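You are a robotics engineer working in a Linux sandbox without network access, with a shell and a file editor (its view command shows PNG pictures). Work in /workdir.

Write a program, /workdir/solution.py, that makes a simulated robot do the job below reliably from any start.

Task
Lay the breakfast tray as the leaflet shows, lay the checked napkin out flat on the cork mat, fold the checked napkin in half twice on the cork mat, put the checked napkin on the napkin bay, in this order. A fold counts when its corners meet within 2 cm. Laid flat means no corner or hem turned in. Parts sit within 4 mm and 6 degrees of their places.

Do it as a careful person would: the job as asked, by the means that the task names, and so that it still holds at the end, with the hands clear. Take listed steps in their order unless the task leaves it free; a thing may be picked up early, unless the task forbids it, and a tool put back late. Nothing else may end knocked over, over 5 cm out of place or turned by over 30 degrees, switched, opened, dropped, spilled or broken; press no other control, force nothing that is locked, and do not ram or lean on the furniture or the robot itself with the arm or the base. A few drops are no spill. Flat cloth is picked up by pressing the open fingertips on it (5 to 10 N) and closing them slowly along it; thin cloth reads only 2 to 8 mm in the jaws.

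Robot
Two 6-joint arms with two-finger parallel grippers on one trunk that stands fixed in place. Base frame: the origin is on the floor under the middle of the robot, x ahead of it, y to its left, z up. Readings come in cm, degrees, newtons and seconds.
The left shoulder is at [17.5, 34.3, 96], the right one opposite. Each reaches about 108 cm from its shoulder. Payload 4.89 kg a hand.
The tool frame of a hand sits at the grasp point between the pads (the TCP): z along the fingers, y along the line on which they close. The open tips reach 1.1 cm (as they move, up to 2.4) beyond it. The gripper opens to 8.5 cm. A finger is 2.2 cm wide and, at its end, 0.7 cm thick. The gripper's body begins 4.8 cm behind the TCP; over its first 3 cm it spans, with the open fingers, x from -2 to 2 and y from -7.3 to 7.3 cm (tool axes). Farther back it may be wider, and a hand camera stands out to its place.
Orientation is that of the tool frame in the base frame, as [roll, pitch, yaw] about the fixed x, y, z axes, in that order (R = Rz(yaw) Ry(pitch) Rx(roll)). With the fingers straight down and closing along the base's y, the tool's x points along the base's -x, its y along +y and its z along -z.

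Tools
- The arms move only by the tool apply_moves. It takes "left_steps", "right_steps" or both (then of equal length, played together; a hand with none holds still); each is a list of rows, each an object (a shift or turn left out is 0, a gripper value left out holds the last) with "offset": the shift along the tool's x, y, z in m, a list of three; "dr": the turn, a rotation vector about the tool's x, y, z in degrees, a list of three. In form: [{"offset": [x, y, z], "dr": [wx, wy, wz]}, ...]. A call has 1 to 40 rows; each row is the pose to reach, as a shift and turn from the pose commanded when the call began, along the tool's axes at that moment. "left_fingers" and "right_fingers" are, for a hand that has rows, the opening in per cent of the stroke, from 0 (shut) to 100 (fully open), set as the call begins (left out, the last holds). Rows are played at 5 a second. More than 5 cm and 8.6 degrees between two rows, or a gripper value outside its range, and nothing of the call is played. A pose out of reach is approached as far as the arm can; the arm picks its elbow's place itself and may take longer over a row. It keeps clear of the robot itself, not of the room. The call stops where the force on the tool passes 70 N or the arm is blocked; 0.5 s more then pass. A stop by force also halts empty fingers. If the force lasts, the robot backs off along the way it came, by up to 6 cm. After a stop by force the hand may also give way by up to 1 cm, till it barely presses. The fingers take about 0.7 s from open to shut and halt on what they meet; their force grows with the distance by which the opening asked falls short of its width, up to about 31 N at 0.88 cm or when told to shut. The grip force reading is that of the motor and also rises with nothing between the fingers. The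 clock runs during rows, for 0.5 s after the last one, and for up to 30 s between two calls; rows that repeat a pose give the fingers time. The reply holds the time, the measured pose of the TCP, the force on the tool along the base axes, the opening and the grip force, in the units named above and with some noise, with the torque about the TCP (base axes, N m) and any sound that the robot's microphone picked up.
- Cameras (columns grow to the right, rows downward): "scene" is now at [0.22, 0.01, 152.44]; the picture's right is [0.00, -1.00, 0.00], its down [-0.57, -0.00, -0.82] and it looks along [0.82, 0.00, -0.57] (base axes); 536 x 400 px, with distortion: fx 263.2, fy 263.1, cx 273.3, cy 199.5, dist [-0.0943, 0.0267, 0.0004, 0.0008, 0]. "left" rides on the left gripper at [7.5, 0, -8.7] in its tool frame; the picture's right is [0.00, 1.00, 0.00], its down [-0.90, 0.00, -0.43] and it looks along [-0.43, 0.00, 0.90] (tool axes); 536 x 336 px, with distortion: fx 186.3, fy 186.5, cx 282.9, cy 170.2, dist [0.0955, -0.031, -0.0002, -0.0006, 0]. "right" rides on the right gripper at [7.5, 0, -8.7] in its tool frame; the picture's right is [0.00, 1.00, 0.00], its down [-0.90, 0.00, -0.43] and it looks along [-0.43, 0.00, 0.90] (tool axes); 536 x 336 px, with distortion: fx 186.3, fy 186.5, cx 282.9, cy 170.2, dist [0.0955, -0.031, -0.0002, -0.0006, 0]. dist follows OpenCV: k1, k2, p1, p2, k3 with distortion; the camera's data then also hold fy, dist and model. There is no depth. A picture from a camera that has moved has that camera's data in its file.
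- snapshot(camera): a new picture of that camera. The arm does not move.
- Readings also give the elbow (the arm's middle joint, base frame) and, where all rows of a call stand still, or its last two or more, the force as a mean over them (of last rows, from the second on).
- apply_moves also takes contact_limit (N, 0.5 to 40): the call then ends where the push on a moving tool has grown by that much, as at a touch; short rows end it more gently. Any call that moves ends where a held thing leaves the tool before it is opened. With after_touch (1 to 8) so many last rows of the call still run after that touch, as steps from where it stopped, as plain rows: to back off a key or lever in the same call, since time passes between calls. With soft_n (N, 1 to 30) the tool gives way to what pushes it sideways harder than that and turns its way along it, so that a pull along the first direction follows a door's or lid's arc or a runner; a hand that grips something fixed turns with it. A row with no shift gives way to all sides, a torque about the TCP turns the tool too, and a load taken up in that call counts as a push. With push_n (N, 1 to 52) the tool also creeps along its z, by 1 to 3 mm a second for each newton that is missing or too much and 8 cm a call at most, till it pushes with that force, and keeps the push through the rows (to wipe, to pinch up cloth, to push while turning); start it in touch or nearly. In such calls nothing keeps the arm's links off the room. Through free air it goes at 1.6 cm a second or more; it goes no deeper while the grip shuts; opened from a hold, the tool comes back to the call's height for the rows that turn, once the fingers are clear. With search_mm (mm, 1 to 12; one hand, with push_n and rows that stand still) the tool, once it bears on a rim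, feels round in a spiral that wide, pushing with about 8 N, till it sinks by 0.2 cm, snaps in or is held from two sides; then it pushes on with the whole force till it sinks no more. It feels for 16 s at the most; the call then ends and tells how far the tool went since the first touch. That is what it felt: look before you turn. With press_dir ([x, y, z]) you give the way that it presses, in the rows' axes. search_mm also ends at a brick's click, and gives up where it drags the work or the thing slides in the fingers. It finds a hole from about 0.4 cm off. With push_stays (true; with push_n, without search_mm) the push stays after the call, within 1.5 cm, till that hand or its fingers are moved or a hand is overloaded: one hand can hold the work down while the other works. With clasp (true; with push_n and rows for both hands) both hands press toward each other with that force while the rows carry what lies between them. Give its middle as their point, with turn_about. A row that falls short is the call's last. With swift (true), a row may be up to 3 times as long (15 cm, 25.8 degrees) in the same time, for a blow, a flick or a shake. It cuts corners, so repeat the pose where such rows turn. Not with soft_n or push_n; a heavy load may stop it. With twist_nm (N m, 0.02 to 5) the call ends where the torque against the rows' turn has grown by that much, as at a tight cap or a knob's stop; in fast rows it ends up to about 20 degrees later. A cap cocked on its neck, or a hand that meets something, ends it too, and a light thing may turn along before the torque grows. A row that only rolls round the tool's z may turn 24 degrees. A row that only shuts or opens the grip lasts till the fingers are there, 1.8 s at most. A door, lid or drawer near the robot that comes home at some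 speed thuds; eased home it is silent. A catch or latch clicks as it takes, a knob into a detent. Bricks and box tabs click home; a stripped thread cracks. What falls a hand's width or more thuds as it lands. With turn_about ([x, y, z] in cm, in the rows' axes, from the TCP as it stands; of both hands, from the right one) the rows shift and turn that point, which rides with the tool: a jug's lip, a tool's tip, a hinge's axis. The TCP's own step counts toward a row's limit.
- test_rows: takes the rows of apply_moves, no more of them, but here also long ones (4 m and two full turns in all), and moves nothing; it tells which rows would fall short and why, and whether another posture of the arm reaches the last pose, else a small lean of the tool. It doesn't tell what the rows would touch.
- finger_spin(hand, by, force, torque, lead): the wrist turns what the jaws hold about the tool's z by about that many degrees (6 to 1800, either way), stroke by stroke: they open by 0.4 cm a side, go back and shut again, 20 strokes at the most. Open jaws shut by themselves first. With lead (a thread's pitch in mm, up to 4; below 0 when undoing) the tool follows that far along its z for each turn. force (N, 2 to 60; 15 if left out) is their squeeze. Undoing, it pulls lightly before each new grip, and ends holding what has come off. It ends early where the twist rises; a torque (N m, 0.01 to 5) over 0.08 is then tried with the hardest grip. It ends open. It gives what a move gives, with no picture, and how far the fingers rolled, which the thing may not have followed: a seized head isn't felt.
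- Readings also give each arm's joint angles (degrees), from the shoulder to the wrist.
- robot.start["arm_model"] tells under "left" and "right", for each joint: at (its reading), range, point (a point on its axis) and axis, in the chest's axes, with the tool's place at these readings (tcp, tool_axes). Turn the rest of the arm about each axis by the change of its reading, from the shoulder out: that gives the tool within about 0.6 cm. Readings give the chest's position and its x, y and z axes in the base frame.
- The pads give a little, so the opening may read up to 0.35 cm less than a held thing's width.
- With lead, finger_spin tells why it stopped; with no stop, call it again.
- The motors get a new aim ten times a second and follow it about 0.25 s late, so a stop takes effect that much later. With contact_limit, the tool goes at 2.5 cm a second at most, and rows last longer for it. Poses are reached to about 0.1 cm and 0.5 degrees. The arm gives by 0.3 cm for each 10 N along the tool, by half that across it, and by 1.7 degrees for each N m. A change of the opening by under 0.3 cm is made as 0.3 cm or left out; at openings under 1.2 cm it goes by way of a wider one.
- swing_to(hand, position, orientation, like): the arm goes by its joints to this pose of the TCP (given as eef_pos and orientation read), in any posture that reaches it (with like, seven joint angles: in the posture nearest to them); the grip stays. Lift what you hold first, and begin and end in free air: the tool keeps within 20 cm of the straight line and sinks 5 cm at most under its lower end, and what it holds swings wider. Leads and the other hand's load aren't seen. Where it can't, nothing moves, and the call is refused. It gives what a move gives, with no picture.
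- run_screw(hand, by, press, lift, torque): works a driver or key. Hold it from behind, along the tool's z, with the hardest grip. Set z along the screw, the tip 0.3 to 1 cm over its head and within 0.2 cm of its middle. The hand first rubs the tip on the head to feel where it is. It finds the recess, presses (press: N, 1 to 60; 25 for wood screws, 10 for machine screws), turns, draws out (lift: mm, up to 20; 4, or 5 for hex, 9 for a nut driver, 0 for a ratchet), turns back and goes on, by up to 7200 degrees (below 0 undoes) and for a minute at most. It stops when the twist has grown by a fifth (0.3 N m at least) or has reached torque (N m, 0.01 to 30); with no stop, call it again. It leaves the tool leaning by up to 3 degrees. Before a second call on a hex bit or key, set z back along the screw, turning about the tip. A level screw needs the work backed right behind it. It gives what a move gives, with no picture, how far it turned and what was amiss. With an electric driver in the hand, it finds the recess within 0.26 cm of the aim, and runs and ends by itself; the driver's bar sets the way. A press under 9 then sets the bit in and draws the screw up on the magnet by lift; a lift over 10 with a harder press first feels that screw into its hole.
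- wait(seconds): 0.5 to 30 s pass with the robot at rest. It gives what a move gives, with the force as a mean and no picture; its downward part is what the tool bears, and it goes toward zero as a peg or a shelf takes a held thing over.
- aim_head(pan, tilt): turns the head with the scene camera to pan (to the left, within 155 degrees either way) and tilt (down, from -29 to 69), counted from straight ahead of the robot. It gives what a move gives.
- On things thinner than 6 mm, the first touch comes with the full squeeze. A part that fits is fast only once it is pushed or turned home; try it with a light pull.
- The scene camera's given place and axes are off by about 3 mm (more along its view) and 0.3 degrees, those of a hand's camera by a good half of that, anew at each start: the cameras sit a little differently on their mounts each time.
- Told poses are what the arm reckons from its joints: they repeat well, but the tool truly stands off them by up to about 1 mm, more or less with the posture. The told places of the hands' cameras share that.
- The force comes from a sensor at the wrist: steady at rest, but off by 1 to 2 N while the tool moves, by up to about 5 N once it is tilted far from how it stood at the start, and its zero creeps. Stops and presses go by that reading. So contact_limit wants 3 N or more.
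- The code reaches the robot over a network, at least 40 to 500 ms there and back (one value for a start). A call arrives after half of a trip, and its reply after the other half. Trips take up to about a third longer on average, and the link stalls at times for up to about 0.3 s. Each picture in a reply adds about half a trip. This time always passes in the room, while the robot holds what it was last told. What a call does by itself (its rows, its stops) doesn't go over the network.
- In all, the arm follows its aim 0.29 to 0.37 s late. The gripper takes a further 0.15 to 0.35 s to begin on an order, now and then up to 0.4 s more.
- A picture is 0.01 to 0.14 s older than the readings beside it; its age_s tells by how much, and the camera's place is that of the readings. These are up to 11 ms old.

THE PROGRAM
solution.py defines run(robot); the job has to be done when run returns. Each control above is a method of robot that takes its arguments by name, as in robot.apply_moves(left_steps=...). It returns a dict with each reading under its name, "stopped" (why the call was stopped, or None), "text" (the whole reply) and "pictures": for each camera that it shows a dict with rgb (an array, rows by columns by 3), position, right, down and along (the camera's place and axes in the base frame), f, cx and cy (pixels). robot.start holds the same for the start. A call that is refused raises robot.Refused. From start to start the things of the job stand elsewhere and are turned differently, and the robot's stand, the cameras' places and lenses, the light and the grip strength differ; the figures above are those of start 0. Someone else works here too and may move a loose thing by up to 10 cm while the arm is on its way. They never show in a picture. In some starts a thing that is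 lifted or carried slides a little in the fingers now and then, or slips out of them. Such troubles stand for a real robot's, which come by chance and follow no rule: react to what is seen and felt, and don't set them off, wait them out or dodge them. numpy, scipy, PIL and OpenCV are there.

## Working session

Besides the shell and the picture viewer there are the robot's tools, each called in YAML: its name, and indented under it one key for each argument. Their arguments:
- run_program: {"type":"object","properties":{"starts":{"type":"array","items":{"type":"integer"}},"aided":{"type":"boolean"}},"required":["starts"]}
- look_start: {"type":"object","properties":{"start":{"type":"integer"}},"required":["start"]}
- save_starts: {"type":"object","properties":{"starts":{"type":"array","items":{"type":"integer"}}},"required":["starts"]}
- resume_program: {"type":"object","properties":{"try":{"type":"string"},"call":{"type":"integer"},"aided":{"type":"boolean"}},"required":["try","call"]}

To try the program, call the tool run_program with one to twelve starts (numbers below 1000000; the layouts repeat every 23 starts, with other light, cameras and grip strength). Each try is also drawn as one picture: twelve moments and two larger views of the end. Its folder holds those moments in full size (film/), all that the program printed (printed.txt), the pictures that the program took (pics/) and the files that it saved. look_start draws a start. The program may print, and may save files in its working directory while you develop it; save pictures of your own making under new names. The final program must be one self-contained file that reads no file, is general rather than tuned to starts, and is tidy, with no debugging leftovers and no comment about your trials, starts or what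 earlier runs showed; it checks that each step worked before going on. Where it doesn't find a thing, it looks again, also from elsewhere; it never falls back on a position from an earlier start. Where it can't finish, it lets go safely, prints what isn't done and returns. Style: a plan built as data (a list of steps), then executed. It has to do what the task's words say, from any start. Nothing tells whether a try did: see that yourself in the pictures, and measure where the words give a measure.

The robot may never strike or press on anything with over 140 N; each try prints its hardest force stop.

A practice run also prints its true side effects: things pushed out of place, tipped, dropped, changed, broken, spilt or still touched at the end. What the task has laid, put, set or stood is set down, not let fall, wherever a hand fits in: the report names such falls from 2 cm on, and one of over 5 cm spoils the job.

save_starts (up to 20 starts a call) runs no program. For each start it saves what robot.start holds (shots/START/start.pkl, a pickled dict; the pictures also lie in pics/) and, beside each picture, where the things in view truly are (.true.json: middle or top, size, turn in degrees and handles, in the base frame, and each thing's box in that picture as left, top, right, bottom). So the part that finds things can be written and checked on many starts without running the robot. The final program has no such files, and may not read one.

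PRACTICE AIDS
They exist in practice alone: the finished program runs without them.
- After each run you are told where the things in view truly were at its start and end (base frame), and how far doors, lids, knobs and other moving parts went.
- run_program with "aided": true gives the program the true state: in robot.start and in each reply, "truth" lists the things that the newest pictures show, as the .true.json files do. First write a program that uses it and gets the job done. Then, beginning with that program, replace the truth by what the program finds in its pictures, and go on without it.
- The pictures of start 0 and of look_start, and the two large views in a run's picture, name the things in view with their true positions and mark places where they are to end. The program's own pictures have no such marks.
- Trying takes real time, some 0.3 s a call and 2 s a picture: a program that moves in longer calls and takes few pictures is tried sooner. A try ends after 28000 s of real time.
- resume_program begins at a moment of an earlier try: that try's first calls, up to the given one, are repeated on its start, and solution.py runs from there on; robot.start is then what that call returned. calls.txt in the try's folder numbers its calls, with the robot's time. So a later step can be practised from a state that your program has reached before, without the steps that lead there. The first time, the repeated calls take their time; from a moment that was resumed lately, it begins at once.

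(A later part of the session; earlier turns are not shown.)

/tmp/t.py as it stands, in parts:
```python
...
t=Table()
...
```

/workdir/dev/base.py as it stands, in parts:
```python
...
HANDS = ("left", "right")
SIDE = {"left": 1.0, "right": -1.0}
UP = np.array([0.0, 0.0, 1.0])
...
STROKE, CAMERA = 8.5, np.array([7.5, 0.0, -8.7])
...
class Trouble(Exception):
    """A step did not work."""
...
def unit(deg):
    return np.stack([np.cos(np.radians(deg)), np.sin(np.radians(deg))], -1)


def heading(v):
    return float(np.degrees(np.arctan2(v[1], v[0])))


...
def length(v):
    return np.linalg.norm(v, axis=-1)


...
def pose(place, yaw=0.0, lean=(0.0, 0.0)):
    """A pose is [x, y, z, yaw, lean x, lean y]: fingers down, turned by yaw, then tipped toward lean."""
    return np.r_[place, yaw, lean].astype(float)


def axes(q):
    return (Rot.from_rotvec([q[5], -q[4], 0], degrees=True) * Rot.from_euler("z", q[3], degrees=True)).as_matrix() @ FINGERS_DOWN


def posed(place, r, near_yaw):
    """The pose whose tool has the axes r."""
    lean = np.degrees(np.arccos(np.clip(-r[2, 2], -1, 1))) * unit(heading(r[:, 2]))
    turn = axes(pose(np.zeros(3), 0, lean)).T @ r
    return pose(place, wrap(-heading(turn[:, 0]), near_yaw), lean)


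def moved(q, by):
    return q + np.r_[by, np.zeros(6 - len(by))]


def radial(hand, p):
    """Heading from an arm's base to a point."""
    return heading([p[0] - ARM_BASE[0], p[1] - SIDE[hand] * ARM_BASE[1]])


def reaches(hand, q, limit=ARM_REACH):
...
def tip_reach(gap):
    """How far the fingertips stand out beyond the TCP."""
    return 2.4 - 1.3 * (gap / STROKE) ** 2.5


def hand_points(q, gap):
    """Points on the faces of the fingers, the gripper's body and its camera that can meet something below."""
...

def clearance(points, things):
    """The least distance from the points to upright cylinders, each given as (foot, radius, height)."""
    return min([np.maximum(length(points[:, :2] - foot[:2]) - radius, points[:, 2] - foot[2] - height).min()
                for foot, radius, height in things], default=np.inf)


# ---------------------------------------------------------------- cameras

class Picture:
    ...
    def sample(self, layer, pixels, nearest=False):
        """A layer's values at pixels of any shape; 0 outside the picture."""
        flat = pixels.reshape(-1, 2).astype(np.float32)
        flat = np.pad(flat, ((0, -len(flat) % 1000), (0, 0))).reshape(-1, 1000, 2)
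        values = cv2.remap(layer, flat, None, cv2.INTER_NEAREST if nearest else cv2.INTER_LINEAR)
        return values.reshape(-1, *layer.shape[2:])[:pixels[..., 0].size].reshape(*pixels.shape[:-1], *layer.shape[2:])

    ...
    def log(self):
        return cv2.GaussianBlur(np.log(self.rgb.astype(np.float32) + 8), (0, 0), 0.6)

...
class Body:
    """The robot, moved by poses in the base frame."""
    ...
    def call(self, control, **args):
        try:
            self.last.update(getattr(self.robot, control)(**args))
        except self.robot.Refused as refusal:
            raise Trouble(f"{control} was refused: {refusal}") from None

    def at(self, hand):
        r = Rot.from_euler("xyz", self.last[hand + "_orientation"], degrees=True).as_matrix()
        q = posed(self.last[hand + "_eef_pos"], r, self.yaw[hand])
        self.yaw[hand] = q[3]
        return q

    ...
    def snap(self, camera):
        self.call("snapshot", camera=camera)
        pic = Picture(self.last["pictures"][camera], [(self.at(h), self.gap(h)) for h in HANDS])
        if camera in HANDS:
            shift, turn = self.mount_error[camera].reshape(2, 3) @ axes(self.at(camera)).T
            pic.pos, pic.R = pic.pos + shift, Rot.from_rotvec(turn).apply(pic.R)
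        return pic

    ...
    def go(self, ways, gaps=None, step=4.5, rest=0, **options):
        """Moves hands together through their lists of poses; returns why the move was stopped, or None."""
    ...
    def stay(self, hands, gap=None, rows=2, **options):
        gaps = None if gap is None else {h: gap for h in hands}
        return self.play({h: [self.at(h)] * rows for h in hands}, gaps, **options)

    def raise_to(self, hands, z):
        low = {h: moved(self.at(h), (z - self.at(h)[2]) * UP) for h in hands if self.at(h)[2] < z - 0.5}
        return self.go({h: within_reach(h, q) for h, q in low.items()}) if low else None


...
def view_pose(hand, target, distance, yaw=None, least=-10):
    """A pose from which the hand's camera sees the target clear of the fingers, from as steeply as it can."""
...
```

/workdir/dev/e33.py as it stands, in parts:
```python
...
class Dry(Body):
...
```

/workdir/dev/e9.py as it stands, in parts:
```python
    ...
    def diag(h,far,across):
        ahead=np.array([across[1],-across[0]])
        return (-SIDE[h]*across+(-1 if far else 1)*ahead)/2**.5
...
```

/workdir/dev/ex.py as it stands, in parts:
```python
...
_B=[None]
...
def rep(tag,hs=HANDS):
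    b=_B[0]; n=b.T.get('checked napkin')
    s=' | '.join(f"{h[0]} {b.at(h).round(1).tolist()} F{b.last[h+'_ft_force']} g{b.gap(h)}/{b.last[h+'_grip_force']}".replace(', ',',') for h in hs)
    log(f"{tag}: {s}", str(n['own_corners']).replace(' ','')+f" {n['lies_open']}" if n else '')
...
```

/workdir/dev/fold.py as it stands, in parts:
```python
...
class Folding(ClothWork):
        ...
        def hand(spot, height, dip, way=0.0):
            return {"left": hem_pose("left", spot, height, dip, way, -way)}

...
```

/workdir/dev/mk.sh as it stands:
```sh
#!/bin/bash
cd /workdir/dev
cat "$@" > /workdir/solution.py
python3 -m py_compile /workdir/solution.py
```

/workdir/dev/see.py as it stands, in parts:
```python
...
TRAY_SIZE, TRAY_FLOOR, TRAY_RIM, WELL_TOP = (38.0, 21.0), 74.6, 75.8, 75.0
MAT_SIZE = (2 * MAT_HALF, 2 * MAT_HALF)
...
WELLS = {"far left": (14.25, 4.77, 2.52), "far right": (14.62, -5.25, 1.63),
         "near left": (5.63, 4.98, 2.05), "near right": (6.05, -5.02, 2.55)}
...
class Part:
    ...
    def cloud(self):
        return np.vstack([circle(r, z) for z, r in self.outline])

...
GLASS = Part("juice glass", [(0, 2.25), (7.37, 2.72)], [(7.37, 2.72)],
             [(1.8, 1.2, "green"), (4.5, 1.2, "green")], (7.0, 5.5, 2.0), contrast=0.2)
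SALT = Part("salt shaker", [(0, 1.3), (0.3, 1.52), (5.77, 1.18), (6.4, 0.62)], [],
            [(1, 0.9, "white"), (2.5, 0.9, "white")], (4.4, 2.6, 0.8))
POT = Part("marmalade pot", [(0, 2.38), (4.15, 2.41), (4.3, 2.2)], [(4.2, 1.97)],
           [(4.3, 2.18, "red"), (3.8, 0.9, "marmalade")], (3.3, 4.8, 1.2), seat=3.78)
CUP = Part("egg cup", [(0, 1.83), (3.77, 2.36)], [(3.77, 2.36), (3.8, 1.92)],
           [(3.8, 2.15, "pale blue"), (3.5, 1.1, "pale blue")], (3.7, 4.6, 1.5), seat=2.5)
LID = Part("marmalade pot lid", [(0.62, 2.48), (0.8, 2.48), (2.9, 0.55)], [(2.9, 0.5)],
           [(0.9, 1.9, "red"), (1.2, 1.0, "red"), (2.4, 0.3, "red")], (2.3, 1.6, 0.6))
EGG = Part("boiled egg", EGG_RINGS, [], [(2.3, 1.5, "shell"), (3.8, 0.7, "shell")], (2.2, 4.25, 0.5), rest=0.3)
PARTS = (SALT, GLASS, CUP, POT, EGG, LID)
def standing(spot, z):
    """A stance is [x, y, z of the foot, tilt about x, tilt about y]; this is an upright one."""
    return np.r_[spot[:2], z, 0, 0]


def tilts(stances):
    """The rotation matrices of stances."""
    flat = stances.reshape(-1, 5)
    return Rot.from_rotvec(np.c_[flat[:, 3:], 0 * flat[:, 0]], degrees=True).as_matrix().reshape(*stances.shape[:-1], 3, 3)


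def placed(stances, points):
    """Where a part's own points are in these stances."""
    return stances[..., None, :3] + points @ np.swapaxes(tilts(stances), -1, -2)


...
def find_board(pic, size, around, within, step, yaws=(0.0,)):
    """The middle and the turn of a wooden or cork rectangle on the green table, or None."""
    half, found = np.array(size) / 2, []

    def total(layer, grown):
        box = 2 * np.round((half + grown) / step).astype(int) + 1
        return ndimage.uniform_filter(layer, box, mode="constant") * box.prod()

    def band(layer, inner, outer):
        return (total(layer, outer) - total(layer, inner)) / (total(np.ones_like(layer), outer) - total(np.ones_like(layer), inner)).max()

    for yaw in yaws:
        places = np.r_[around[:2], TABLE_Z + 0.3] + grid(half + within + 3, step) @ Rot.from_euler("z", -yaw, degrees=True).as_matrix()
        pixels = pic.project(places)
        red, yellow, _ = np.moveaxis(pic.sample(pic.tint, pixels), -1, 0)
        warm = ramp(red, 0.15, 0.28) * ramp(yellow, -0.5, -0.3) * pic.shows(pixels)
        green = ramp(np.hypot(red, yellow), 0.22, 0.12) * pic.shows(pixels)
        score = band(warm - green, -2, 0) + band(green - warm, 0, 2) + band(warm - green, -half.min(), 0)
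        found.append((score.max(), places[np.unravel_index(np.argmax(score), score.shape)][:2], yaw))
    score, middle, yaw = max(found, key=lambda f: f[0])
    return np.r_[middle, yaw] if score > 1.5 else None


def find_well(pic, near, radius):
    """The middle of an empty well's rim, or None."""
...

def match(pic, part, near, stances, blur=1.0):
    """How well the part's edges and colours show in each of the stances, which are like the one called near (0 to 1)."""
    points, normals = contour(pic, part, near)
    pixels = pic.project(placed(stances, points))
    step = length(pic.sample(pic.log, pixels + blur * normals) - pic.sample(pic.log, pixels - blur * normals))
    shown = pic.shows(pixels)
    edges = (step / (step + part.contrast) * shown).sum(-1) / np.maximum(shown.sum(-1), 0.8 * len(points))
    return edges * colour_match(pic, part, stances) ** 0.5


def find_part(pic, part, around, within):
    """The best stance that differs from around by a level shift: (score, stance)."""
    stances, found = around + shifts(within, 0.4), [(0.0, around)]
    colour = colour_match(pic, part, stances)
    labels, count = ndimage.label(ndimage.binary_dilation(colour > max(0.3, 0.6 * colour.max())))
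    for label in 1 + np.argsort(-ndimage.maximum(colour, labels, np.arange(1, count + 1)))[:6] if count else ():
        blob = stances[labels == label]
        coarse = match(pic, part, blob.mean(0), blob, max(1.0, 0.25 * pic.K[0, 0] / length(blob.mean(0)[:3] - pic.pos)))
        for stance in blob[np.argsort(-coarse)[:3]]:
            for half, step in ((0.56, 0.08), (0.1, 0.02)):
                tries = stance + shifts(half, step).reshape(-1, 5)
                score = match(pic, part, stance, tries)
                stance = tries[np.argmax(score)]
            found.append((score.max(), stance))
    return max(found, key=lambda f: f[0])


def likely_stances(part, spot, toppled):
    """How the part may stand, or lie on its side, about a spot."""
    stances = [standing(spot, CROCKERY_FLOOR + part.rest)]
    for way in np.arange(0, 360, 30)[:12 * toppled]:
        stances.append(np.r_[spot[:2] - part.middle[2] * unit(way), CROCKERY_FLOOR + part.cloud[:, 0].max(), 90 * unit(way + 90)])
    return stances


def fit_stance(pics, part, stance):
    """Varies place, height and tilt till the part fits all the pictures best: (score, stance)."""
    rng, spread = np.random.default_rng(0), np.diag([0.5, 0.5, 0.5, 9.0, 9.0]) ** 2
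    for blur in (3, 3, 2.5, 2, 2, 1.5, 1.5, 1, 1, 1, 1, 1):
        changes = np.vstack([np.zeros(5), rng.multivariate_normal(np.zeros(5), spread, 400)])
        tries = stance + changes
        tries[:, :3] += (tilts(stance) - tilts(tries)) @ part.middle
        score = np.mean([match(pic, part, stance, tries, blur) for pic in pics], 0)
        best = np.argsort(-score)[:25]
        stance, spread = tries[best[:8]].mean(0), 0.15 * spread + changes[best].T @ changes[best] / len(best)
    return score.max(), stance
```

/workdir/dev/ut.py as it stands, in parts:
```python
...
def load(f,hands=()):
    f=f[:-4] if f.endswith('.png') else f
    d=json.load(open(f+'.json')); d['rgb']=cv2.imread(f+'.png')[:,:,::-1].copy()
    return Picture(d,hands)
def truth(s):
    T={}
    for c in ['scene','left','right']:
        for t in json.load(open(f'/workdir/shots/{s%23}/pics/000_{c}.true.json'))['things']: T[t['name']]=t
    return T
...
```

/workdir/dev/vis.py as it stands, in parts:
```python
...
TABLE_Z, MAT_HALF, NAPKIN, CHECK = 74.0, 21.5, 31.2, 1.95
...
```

```bash
cd /workdir/dev; python3 - <<'E'
s=open('see.py').read()
s=s.replace('[(0, 1.3), (0.3, 1.52), (5.77, 1.18), (6.4, 0.62)]','[(0, 1.54), (5.76, 1.18), (6.4, 0.6)]')
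a=s.index('def fit_stance(')
s=s[:a]+'''def fit_stance(pics, part, stance, tilt):
    """Varies place, height and (by about that much) tilt till the part fits all the pictures best: (score, stance)."""
    rng, spread = np.random.default_rng(0), np.diag([0.5, 0.5, 0.5, tilt, tilt]) ** 2
    for blur in (0.25, 0.2, 0.2, 0.15, 0.15, 0.1, 0.1, 0, 0, 0, 0, 0):
        changes = np.vstack([np.zeros(5), rng.multivariate_normal(np.zeros(5), spread, 400)])
        tries = stance + changes
        tries[:, :3] += (tilts(stance) - tilts(tries)) @ part.middle
        score = np.mean([match(pic, part, stance, tries, blur) for pic in pics], 0)
        best = np.argsort(-score)[:25]
        stance, spread = tries[best[:8]].mean(0), 0.15 * spread + changes[best].T @ changes[best] / len(best)
    return score.max(), stance


def find_stance(pics, part, spot):
    """The part's stance near a spot, from pictures taken from several sides: (score, stance)."""
    guesses = [find_part(pic, part, likely_stances(part, spot, False)[0], 4)[1] for pic in pics]
    upright = max((fit_stance(pics, part, guess, 0) for guess in guesses), key=lambda f: f[0])
    lying = sorted((find_part(pics[0], part, s, 4) for s in likely_stances(part, spot, True)[1:]), key=lambda f: -f[0])
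    guesses += [upright[1]] + [stance for _, stance in lying[:3]]
    tilted = max((fit_stance(pics, part, guess, 9) for guess in guesses), key=lambda f: f[0])
    log("  stance", part.name, upright[0], upright[1], tilted[0], tilted[1], _B[0].T.get(part.name, {}).get("centre"), _B[0].T.get(part.name, {}).get("tilt"))
    return tilted if tilted[0] > upright[0] + 0.025 else upright
'''
s=s.replace("blur=1.0):","blur=0.0):").replace("    step = length(pic.sample(pic.log, pixels + blur * normals) - pic.sample(pic.log, pixels - blur * normals))",
"    normals *= max(1.0, blur * pic.K[0, 0] / length(near[:3] - pic.pos))\n    step = length(pic.sample(pic.log, pixels + normals) - pic.sample(pic.log, pixels - normals))")
s=s.replace("blob, max(1.0, 0.25 * pic.K[0, 0] / length(blob.mean(0)[:3] - pic.pos)))","blob, 0.25)")
s=s.replace('''    return np.r_[middle, yaw] if score''','''    return np.r_[middle, yaw] if score''')
open('see.py','w').write(s)
s=open('base.py').read()
a=s.index('def clearance('); b=s.index('# ---------------------------------------------------------------- cameras')
s=s[:a].rstrip()+"\n\n\n"+s[b:]
open('base.py','w').write(s)
E
cat > table.py <<'E'


class Table:
    """What is known of the table: where the mat, the tray and the parts are, and which parts are laid."""

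    def __init__(self):
        self.mat = self.tray = None
        self.stances, self.laid = {}, {}

    def on_tray(self, offset, tray=None):
        x, y, yaw = self.tray if tray is None else tray
        return [x, y] + offset[0] * unit(yaw) + offset[1] * unit(yaw + 90)

    def seat(self, place):
        """The stance of a part that sits in a well or in another part."""
        if place in WELLS:
            return standing(self.on_tray(WELLS[place]), TRAY_FLOOR)
        return standing(self.stances[place], TRAY_FLOOR + place.seat)

    def things(self, but=()):
        """The parts as upright cylinders: (middle, radius, top)."""
        clouds = [placed(stance, part.cloud) for part, stance in self.stances.items() if part not in but]
        return [(c.mean(0)[:2], length((c - c.mean(0))[:, :2]).max(), c[:, 2].max()) for c in clouds]

    def clearance(self, points, but=()):
        """The least distance from the points to the parts."""
        return min([np.maximum(length(points[:, :2] - middle) - radius, points[:, 2] - top).min()
                    for middle, radius, top in self.things(but)], default=np.inf)

    def room(self, q, gap=0.0):
        """How far a hand stays from the breakfast tray and the crockery, and its body from the table."""
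        points = hand_points(q, gap)
        beside = (np.abs(points[:, :2] - self.tray[:2]) - np.array(TRAY_SIZE) / 2).max(1)
        body = points[length(points - q[:3]) > 5]
        return min(np.maximum(beside, points[:, 2] - TRAY_RIM).min(), body[:, 2].min() - TABLE_Z, self.clearance(points))
E
cat > tray.py <<'E'


# ---------------------------------------------------------------- laying the tray

HOVER_Z, JAW_ROOM, SURE = 86.5, 1.8, 0.42


def hovering(q):
    return np.r_[q[:2], HOVER_Z, q[3:]]


def holding(part, stance, spin, tilt):
    """The left hand's pose round a part: spun about the part's axis, and tilted from it."""
    height, width, depth = part.grip
    r = tilts(stance) @ axes(pose(np.zeros(3), spin, tilt * unit(spin)))
    place = placed(stance, height * UP[None])[0] + (depth - tip_reach(width)) * r[:, 2]
    return posed(place, r, radial("left", place))


class TrayWork:
    """The left hand's work with the crockery."""

    def __init__(self, body, table):
        self.body, self.table = body, table
        self.load = None    # the part in the fingers, its points in the tool's frame, and the pose at which it was taken

    def travel(self, q):
        """Goes to a pose that is above all the crockery."""
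        self.body.raise_to(["left"], HOVER_Z)
        self.body.move({"left": q}, {"left": STROKE}, rest=2)

    def view(self, target, distance, yaw=None):
        self.travel(view_pose("left", np.r_[target[:2], WELL_TOP], distance, yaw))
        return self.body.snap("left")

    def look_round(self):
        """Finds the tray and the mat roughly with the head's camera."""
        body = self.body
        body.raise_to(HANDS, HOVER_Z)
        body.move({h: pose([42, 62 * SIDE[h], 104]) for h in HANDS})
        for pan, tilt in ((0, 42), (20, 35), (-20, 35), (0, 55)):
            body.call("aim_head", pan=pan, tilt=tilt)
            pic = body.snap("scene")
            tray, mat = (find_board(pic, size, [85, 5], np.array([25, 55]), 0.5, yaws)
                         for size, yaws in ((TRAY_SIZE, range(-24, 25, 4)), (MAT_SIZE, [0])))
            if tray is not None and mat is not None:
                return tray, mat
        raise Trouble("the breakfast tray and the cork mat are not to be seen")

    def find_boards(self):
        """Finds the tray and the mat with the hand's camera; what is laid goes along if the tray has moved."""
        table = self.table
        for afresh in (table.tray is None, True):
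            tray, mat = self.look_round() if afresh else (table.tray, table.mat)
            pic = self.view(tray[:2] - [4, 5], 45, 0)
            tray = find_board(pic, TRAY_SIZE, tray, 8, 0.25, tray[2] + np.arange(-8, 8.1, 1))
            mat = find_board(pic, MAT_SIZE, mat, 4, 0.25) if table.mat is None else table.mat
            if tray is not None and mat is not None:
                break
        else:
            raise Trouble("the hand's camera does not find the tray and the mat")
        log("boards", tray, mat)
        if table.tray is None or length((tray - table.tray) * [1, 1, 0.3]) > 0.7:
            table.tray, table.mat = tray, mat[:2]
            for part, place in table.laid.items():
                table.stances[part] = table.seat(place)

    def measure_wells(self):
        """Sights the empty wells from several sides; solves for the tray's place and for how the camera sits on the hand."""
        body, table = self.body, self.table
        middle, sightings = table.on_tray(np.mean(list(WELLS.values()), 0)), []
        empty = [well for name, well in WELLS.items() if name not in table.laid.values()]
        for distance, turn in ((30, 0), (20, -50), (20, 50), (20, 0)) if empty else ():
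            pic = self.view(middle, distance, radial("left", middle) + turn)
            r = axes(body.at("left"))
            for well in empty:
                seen = find_well(pic, table.on_tray(well), well[2])
                if seen is not None:
                    ray = seen - pic.pos
                    onto = np.eye(3) - np.outer(ray, UP) / ray[2]
                    sightings.append((well, seen, onto @ np.hstack([r, np.cross(r.T, ray).T]), 20 / length(ray)))

        def misfit(x):
            off = [((seen + effect @ x[:6])[:2] - table.on_tray(well, table.tray + x[6:])) * weight for well, seen, effect, weight in sightings]
            return np.r_[np.ravel(off) / 0.05, x[:3] / 0.17, x[3:6] / np.radians(0.2), x[6:] / [0.5, 0.5, 1.0]]

        fit = optimize.least_squares(misfit, np.zeros(9), loss="soft_l1")
        body.mount_error["left"] += fit.x[:6]
        table.tray = table.tray + fit.x[6:]
        log("mount", body.mount_error["left"][:3], np.degrees(body.mount_error["left"][3:]), len(sightings), "rms", np.std(fit.fun[:-9]) * 0.05, "tray", table.tray)

    def find_tray(self):
        self.find_boards()
        self.measure_wells()
        self.take_stock([part for part in PARTS if part not in self.table.laid])

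    def take_stock(self, parts):
        """Looks for parts on and beside the tray, from other sides too if one of them is not seen; returns those."""
        table = self.table
        area, best = table.tray[:2] + [-3, 14], {part: (0.3, None) for part in parts}
        for shift, distance, yaw in (([-1, 9], 38, 0), ([11, 9], 26, -30), ([-7, 9], 26, 30), ([3, -8], 34, 0), ([-8, 16], 36, -20)):
            missing = [part for part in parts if best[part][0] < SURE + 0.06]
            if not missing:
                break
            pic = self.view(area + shift, distance, yaw)
            for part, toppled in product(missing, (False, True)):
                if best[part][0] < SURE + 0.06:
                    found = [find_part(pic, part, stance, (22, 30)) for stance in likely_stances(part, area, toppled)[toppled:]]
                    best[part] = max(found + [best[part]], key=lambda f: f[0])
        for part, (score, stance) in best.items():
            log("  stock", part.name, score, stance)
            table.stances.pop(part, None)
            if stance is not None:
                table.stances[part] = stance

    def examine(self, part):
        """Looks at a part from three sides, for it may stand on anything or lie on its side."""
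        stances = self.table.stances
        spot = placed(stances.pop(part), part.middle[None])[0]
        pics = [self.view(spot, 21 + part.middle[2], radial("left", spot) + turn) for turn in (0, -65, 65)]
        score, stance = find_stance(pics, part, spot)
        if score > 0.3:
            stances[part] = stance

    def grips(self, part, seat, base):
        """Poses to take the part and to set it down upright, as clear of the other things as may be."""
        table, gap = self.table, part.grip[1] + JAW_ROOM

        def best(stance, tilt):
            options = [(-np.inf, None)]
            for spin in range(0, 360, 10):
                q = holding(part, stance, radial("left", stance) + spin, tilt)
                if reaches("left", q) and reaches("left", hovering(q)):
                    points = hand_points(q, gap)
                    room = min(1.5, table.clearance(points, (part, base)), 5 * (points[:, 2].min() - TRAY_FLOOR),
                               table.tray[0] + TRAY_SIZE[0] / 2 + 2 - points[:, 0].max())
                    level = abs(axes(q)[2, 1])
                    options.append((room - abs(q[3] - radial("left", q)) / 150 - (length(q[4:]) / 30) ** 2 / 2 - 6 * level, q))
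            return max(options, key=lambda o: o[0])

        most = 40 if length(table.stances[part][3:]) < 5 else 64
        pairs = [(best(table.stances[part], tilt), best(seat, tilt), tilt) for tilt in range(-most * (most > 40), most + 1, 4)]
        take, put, _ = max(pairs, key=lambda p: p[0][0] + p[1][0] - abs(p[2]) / 50)
        if take[1] is None or put[1] is None:
            raise Trouble(f"the {part.name} is out of reach")
        log("  grips", take[1], take[0], put[1], put[0])
        return take[1], put[1]

    def approach(self, part, seat, base, disturbed):
        """Brings the hand over the part, and follows the part if it has been moved; returns the poses of grips."""
        table = self.table
        for _ in range(5):
            if part not in table.stances:
                self.take_stock([part])
            if part in table.stances and disturbed:
                self.examine(part)
            disturbed = True
            if part in table.stances:
                take, put = self.grips(part, seat, base)
                self.travel(hovering(take))
                pic, expected = self.body.snap("left"), table.stances.pop(part)
                for thing, stance in table.stances.items():
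                    score, seen = (0, stance) if thing in table.laid else find_part(pic, thing, stance, 11)
                    if score > SURE and length(seen - stance) > 1:
                        table.stances[thing] = seen
                score, seen = find_part(pic, part, expected, 11)
                log("  hover", part.name, score, seen)
                if score > 0.3:
                    table.stances[part] = seen
                    if length(seen - expected) < 0.8:
                        return moved(take, (seen - expected)[:3]), put
        raise Trouble(f"the {part.name} is not to be found")

    def pick(self, part, take):
        """Takes the part; returns how far it sits off the planned place in the fingers, in the tool's frame."""
        body, stance = self.body, self.table.stances[part]
        body.move({"left": moved(hovering(take), -2 * UP)}, {"left": part.grip[1] + JAW_ROOM}, rest=3)
        if body.go({"left": take}, step=0.5, rest=1, contact_limit=5):
            raise Trouble(f"the fingers met something on the way to the {part.name}")
        score, seen = find_part(body.snap("left"), part, stance, 2)
        log("  between", score, seen - stance)
        if score < 0.22 or length(seen - stance) > 0.8:
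            raise Trouble(f"the {part.name} is not between the fingers")
        body.stay(["left"], 0, rows=5)
        rep("gripped", ["left"])
        if abs(body.gap("left") - part.grip[1]) > 0.7:
            raise Trouble(f"the {part.name} is not in the grip")
        q, stance = body.at("left"), stance + 0.3 * (seen - stance)
        self.load = part, (placed(stance, part.cloud) - q[:3]) @ axes(q), q
        return ((stance - self.table.stances.pop(part))[:3] - (q - take)[:3]) @ axes(q) * [1, 0, 1]

    def carry(self, put):
        """Brings the load over a pose; it goes round the other parts, and no higher than it takes to clear the rims."""
        body, table = self.body, self.table
        (part, cloud, _), share = self.load, np.linspace(0, 1, 21)[:, None]
        straight = body.at("left") + share * (put - body.at("left"))
        shapes = np.array([np.vstack([q[:3] + cloud[::3] @ axes(q).T, hand_points(q, part.grip[1])]) for q in straight])
        aside, options = np.r_[unit(heading(put - straight[0]) + 90), 0], []
        for bow, wave in product(range(-10, 11, 2), (-3, 0, 3)):
            bend = (bow * np.sin(np.pi * share) + wave * np.sin(2 * np.pi * share)) * aside
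            points = shapes + bend[:, None]
            below = np.where(points[..., 0] < table.tray[0] + TRAY_SIZE[0] / 2 + 1.5, TRAY_RIM, HOVER_Z)
            for middle, radius, top in table.things():
                below = np.maximum(below, top * (length(points[..., :2] - middle) < radius + 0.7))
            lift = ndimage.maximum_filter1d((below + 1.1 - points[..., 2]).max(1), 3)
            way = straight + np.pad(bend + lift[:, None] * UP, ((0, 0), (0, 3)))
            options.append((length(np.diff(way[:, :3], axis=0)).sum() + 5 * lift.mean(), way))
        way = next((way for _, way in sorted(options, key=lambda o: o[0]) if all(reaches("left", q) for q in way[5:-5])), None)
        if way is None:
            raise Trouble(f"there is no way for the {part.name}")
        log("  way", way[::4, :3].ravel())
        body.move({"left": np.vstack([way[:1], way])}, step=2.6, rest=1)
        rep("carried", ["left"])
        if abs(body.gap("left") - part.grip[1]) > 0.7:
            raise Trouble(f"the {part.name} has slipped in the fingers")

    def set_down(self, put, feel=False):
        """Lowers the load till it touches, feels for its seat if asked, and lets go; tells whether it went home at once."""
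        body, (part, *_) = self.body, self.load
        touched = body.go({"left": moved(put, -1.2 * UP)}, step=0.2, contact_limit=3.5)
        body.stay(["left"], rows=2)
        high = body.at("left")[2] - put[2]
        rep(f"touched {high:.2f}", ["left"])
        if feel and 0.22 < high < 0.8:
            body.stay(["left"], rows=3, push_n=8, search_mm=4, press_dir=(-axes(put)[2]).tolist())
            rep(f"searched {body.at('left')[2] - put[2]:.2f}", ["left"])
        body.stay(["left"], part.grip[1] + JAW_ROOM, rows=5)
        self.load = None
        return bool(touched) and abs(high) < 0.22

    def sits(self, part, seat, pic=None):
        """Whether the part is in its seat; it is looked at from all sides unless the picture leaves no doubt."""
        stances = self.table.stances
        score, stances[part] = find_part(pic, part, seat, 3) if pic else (0, seat)
        log("  sits", part.name, score, stances[part] - seat, self.body.T.get(part.name, {}).get("centre"), self.body.T.get(part.name, {}).get("tilt"))
        if score < SURE or length(stances[part] - seat) > 0.25:
            stances[part] = seat
            self.examine(part)
        if part not in stances:
            return False
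        off = placed(stances[part], part.middle[None])[0] - part.middle - seat[:3]
        return length(off[:2]) < 0.32 and abs(off[2]) < 0.4 and length(stances[part][3:]) < (9 if part is EGG else 4.5)

    def lay(self, part, place, disturbed=False):
        body, table = self.body, self.table
        if part in table.laid:
            return
        seat = table.seat(place)
        take, put = self.approach(part, seat, place, disturbed)
        put = moved(put, -axes(put) @ self.pick(part, take))
        self.carry(put)
        home = self.set_down(put, feel=part is not EGG)
        self.travel(np.r_[put[:2], max(HOVER_Z, seat[2] + 2 * part.middle[2] + 4), put[3:]])
        if not self.sits(part, seat, body.snap("left") if home else None):
            raise Trouble(f"the {part.name} does not sit in its place")
        table.laid[part] = place

    def set_free(self):
        """After a mishap: puts a part that is still held back where it was taken, and opens the fingers."""
        body = self.body
        if self.load and abs(body.gap("left") - self.load[0].grip[1]) < 0.3 and "left the tool" not in (body.last["stopped"] or ""):
            self.carry(self.load[2])
            self.set_down(self.load[2])
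        self.load = None
        body.stay(["left"], min(STROKE, body.gap("left") + JAW_ROOM), rows=5)
E
cat > e40.py <<'E'

def run(robot):
    b = Body(robot); t=Table(); w=TrayWork(b,t)
    import os,re
    n=int(re.search(r'start(\d+)',os.getcwd()).group(1))
    STEPS=[(SALT,'far right'),(GLASS,'far left'),(POT,'near right'),(CUP,'near left'),(LID,POT),(EGG,CUP)]
    drop={100:(EGG,8),101:(EGG,16),102:(SALT,11),103:(GLASS,10),104:(POT,7),105:(LID,8),106:(CUP,11),107:(EGG,12)}.get(n)
    if drop:
        mv=b.move; done=[]
        def move(ways,*a,**k):
            if w.load and w.load[0] is drop[0] and not done and len(np.atleast_2d(ways['left']))>20:
                done.append(1); mv({'left':ways['left'][:drop[1]+1]},*a,**k)
                b.stay(['left'],drop[0].grip[1]+1.0,rows=5); w.load=None; raise Trouble('test drop')
            return mv(ways,*a,**k)
        b.move=move
    try:
        w.find_tray()
        for part,place in STEPS:
            for k in range(4):
                try:
                    if k: w.find_tray()
                    w.lay(part,place,k>0); log('LAID',part.name); break
                except Trouble as e:
                    log('TROUBLE',str(e)); print(e)
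                    w.set_free()
        w.view(t.tray[:2]+[10,0],26)
        for part in PARTS: x=b.T[part.name]; log('FINAL',part.name,x['centre'],x['tilt'])
        if not drop:
            for part in (SALT,GLASS,EGG,LID): w.examine(part)
    except Exception: log(traceback.format_exc()); print(traceback.format_exc()[-400:])
E
cat /tmp/t.py; cat e33.py | head -50; grep -n "table.tray\|table.feet" cloth.py fold.py setup.py
```

```text
import os,time
os.environ['MODS']='base vis see table cloth fold'
exec(open('/workdir/dev/ut.py').read())
src=open('/workdir/dev/e33.py').read()
exec(src[src.index('class Dry('):src.index('def run')])
log=rep=shots=lambda *a:None
misfit=lambda b:''
truth_corners=lambda b:np.zeros((4,3))
class R: 
    T={}
    def at(s,h): return pose([60,30*SIDE[h],95])
t=Table()
for mat in ([85,-17],[85,3],[90,-12]):
    t.mat=np.array(mat,float); t.tray=t.mat+[0,34.5]
    for part,k in ((SALT,'far right'),(GLASS,'far left'),(CUP,'near left'),(POT,'near right')): t.feet[part]=np.r_[t.tray+WELLS[k][:2],TRAY_FLOOR]
    t.feet[LID]=t.feet[POT]+3.75*UP; t.feet[EGG]=t.feet[CUP]+2.5*UP
    d=Dry(R()); w=DryFold(d,t); w.fold_once(); w.fold_again(); w.carry_to_bay()
    print(mat,[(h,s[h].round()) for s in d.rec for h in HANDS if not reaches(h,s[h])])
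    s=Spreading(d,t)
    for dx,dy in ((12.5,13.5),(12.5,-18),(-19,13.5),(-19,-18),(14.4,13),(14.4,-19)):
        t0=time.time(); print(dx,dy,s.comb(1.3,t.mat+[dx,dy],-np.sign([dx,dy])/2**.5),{h:d.q[h][3:].round().tolist() for h in HANDS if d.q[h][2]<90},round(time.time()-t0,2))

def test(b, ways):
    opt={}
    for hand, poses in ways.items():
        q0=b.at(hand); r0=axes(q0)
        opt[hand+"_steps"]=[{"offset":(r0.T@(q[:3]-q0[:3])/100).tolist(),"dr":Rot.from_matrix(r0.T@axes(q)).as_rotvec(degrees=True).tolist()} for q in poses]
    try: return b.robot.test_rows(**opt)['text'].replace('; another posture of the arm reaches the last pose','').replace('\n',' | ')[:260]
    except b.robot.Refused as e: return 'REFUSED '+str(e)
class Dry(Body):
    def __init__(s,real): s.q={h:real.at(h) for h in HANDS}; s.rec=[]; s.last={}; s.T=real.T
    def at(s,h): return s.q[h].copy()
    def gap(s,h): return 0.2
    def snap(s,h): return None
    def stay(s,*a,**k): pass
    def go(s,ways,gaps=None,**k):
        ways={h:np.atleast_2d(w) for h,w in ways.items()}
        for leg in range(max(len(w) for w in ways.values())):
            for h,w in ways.items(): s.q[h]=w[min(leg,len(w)-1)]
            if not s.rec or max(length(s.q[h]-s.rec[-1][h]) for h in HANDS)>2.5: s.rec.append(dict(s.q))
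class DryFold(Folding):
    last_pose=(2.1,42,-5)
    def look(s,hand,target,distance,yaw=None,height=0): s.alone(hand, view_pose(hand, np.r_[target, TABLE_Z], distance, yaw), STROKE)
    def see_as(s,size,near,short_by=0):
        s.look('left',near,12+size.max(),0)
        return Quad(near+size/2*np.array([[1,1],[-1,1],[-1,-1],[1,-1]]),np.zeros((3,2)),0),0.0
    def hem_corner(s,h,near): return near+[0.5,1]
def run(robot):
    global rep,shots
    b,t,r,n=setup(robot); rep=shots=lambda *a:None
    b.move({'left':pose([60,25,95],0),'right':pose([60,-35,95],0)})
    for mat in ([85,-17],[85,-12],[85,-7],[85,3],[90,-12]):
        t.mat=np.array(mat,float); t.tray=t.mat+[0,34.5]
        for part,k in ((SALT,'far right'),(GLASS,'far left'),(CUP,'near left'),(POT,'near right')): t.feet[part]=np.r_[t.tray+WELLS[k][:2],TRAY_FLOOR]
        t.feet[LID]=t.feet[POT]+3.75*UP; t.feet[EGG]=t.feet[CUP]+2.5*UP
        d=Dry(b); w=DryFold(d,t)
        for f in (w.fold_once,w.fold_again,w.carry_to_bay):
            d.rec=[dict(d.q)]; f()
            res=[test(b,together(d.rec[k:k+13])) for k in range(0,len(d.rec)-1,12)]
            log(mat,f.__name__,len(d.rec),'room',min(t.room(s[h],2) for s in d.rec for h in HANDS),[(k*12,x) for k,x in enumerate(res) if 'every row' not in x])
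        s=Spreading(d,t)
        for dx,dy in ((12.5,13.5),(12.5,-18),(-19,13.5),(-19,-18),(14.4,13)):
            for dep in (1.3,3):
                try: s.comb(dep,t.mat+[dx,dy],-np.sign([dx,dy])/2**.5)
                except Trouble as e: log('comb',dx,dy,dep,e)
fold.py:153:        body, bay = self.body, self.table.tray + BAY
```

```bash
cd /workdir/dev; cat > t16.py <<'E'
import os,time
os.environ['MODS']='base vis see table tray'
exec(open('/workdir/dev/ut.py').read())
src=open('/workdir/dev/e33.py').read()
exec(src[src.index('class Dry('):src.index('class DryFold')])
np.set_printoptions(suppress=True,linewidth=220,precision=1)
rep=shots=lambda *a:None
def log(*a): print(*a)
class R: 
    T={}
    def at(s,h): return pose([60,30*SIDE[h],95])
STEPS=[(SALT,'far right'),(GLASS,'far left'),(POT,'near right'),(CUP,'near left'),(LID,POT),(EGG,CUP)]
def one(w,d,t,part,place):
    t0=time.time(); take,put=w.grips(part,t.seat(place),place); d.q['left']=take; d.gap=lambda h:part.grip[1]
    w.load=part,(placed(t.stances.pop(part),part.cloud)-take[:3])@axes(take),take
    w.carry(put); t.stances[part]=t.seat(place); print('   ',part.name,round(time.time()-t0,1))
for s in (0,6):
    T=truth(s); t=Table(); t.mat=np.array(T['cork mat']['top'][:2]); t.tray=np.r_[t.mat+[0,34.5],0]
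    for p in PARTS: t.stances[p]=standing(T[p.name]['centre'],74.4+p.rest)
    d=Dry(R()); w=TrayWork(d,t)
    for part,place in STEPS: one(w,d,t,part,place)
    if s==0:
      for way in (0,3,6,9):
        print('lying',way*30)
        t.stances[EGG]=likely_stances(EGG,np.array([78,45.]),True)[1+way]; one(w,d,t,EGG,CUP)
      for way in (0,3,6,9):
        print('lying',way*30)
        t.stances[SALT]=likely_stances(SALT,np.array([92,46.]),True)[1+way]; one(w,d,t,SALT,'far right')
E
python3 t16.py 2>&1 | sed -E 's/(\.[0-9]{2})[0-9]+/\1/g'
```

```text
  grips [92.9 45.5 80.3  2.3 16.   0.6] 1.35 [ 99.2  22.3  80.5 -11.9  15.7  -3.3] 1.35
  way [92.9 45.5 82.8 94.1 40.9 82.8 95.4 36.2 82.8 96.7 31.6 82.8 97.9 27.  82.8 99.2 22.3 82.8]
    salt shaker 0.6
  grips [98.5 51.9 81.4  6.1 11.9  1.3] 1.42 [99.3 32.3 81.6 -6.  11.9 -1.2] 1.42
  way [98.5 51.9 83.9 98.7 48.  83.9 98.8 44.  83.9 99.  40.1 83.9 99.1 36.2 83.9 99.3 32.3 83.9]
    juice glass 0.5
  grips [88.  52.3 78.6 17.2  0.   0. ] 1.43 [ 91.   22.5  78.8 -12.9   0.    0. ] 1.5
  way [88.  52.3 81.1 90.9 46.6 81.1 93.  40.8 81.1 93.6 34.8 81.1 92.8 28.7 81.1 91.  22.5 81.1]
    marmalade pot 0.8
  grips [79.9 51.8 78.7  7.6  0.   0. ] 1.45 [90.6 32.5 78.9 -6.4  0.   0. ] 1.5
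  way [79.9 51.8 81.2 79.  46.2 81.2 79.2 41.3 81.2 81.3 37.4 81.2 85.4 34.6 81.2 90.6 32.5 81.2]
    egg cup 0.9
  grips [84.5 45.3 78.5  2.4  0.   0. ] 1.5 [ 91.   22.5  82.5 -12.9   0.    0. ] 1.5
  way [84.5 45.3 80.4 83.6 40.1 80.6 83.5 35.1 80.6 84.8 30.6 80.6 87.5 26.4 83.5 91.  22.5 83.7]
    marmalade pot lid 0.8
  grips [70.9 47.  78.6  4.4  0.   0. ] 1.5 [90.6 32.5 81.  -6.4  0.   0. ] 1.5
  way [70.9 47.  80.6 74.8 44.1 80.8 78.8 41.2 80.8 82.7 38.3 80.8 86.7 35.4 83.1 90.6 32.5 83.3]
    boiled egg 0.8
lying 0
  grips [ 78.5  44.9  77.9   0.9 -38.    2.1] 0.42 [89.3 32.6 80.3 -6.4 51.7 -5.8] -0.00
  way [78.5 44.9 80.4 80.6 42.5 80.7 82.8 40.  80.9 85.  37.6 80.8 87.1 35.1 82.9 89.3 32.6 82.8]
    boiled egg 1.5
lying 90
  grips [ 78.   45.8  77.5  90.1  -0.1 -54. ] -0.71 [89.7 32.6 80.7 -6.4 35.8 -4. ] 0.78
  way [78.  45.8 80.  80.3 43.1 80.4 82.7 40.5 80.6 85.  37.9 80.6 87.3 35.2 83.  89.7 32.6 83.1]
    boiled egg 1.9
lying 180
  grips [77.3 45.  77.6  1.1 50.  -1.7] -0.14 [ 90.6  33.6  80.6  93.6   2.5 -39.9] -0.05
  way [77.3 45.  80.1 79.9 42.7 80.4 82.6 40.4 80.6 85.3 38.1 80.6 87.9 35.8 83.  90.6 33.6 83.1]
    boiled egg 1.9
lying 270
  grips [ 77.9  44.2  77.5 -87.7   3.1  54. ] -1.20 [89.7 32.6 80.7 -6.4 35.8 -4. ] 0.78
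  way [77.9 44.2 80.  80.3 41.9 80.4 82.6 39.6 80.6 85.  37.2 80.7 87.3 34.9 83.  89.7 32.6 83.1]
    boiled egg 1.8
lying 0
Traceback (most recent call last):
  File "/workdir/dev/t16.py", line 28, in <module>
    t.stances[SALT]=likely_stances(SALT,np.array([92,46.]),True)[1+way]; one(w,d,t,SALT,'far right')
                                                                         ~~~^^^^^^^^^^^^^^^^^^^^^^^^
  File "/workdir/dev/t16.py", line 14, in one
    t0=time.time(); take,put=w.grips(part,t.seat(place),place); d.q['left']=take; d.gap=lambda h:part.grip[1]
                             ~~~~~~~^^^^^^^^^^^^^^^^^^^^^^^^^^
  File "tray", line 145, in grips
Trouble: the salt shaker is out of reach
```

```bash
cd /workdir/dev; sed -i 's/\[(0.62, 2.48), (0.8, 2.48), (2.9, 0.55)\]/[(0, 1.8), (0.62, 2.48), (0.8, 2.48), (2.9, 0.55)]/' see.py; ./mk.sh base.py vis.py see.py ex.py table.py tray.py e40.py; cd ..; python3 -c "import solution"
```

```text
(no output)
```

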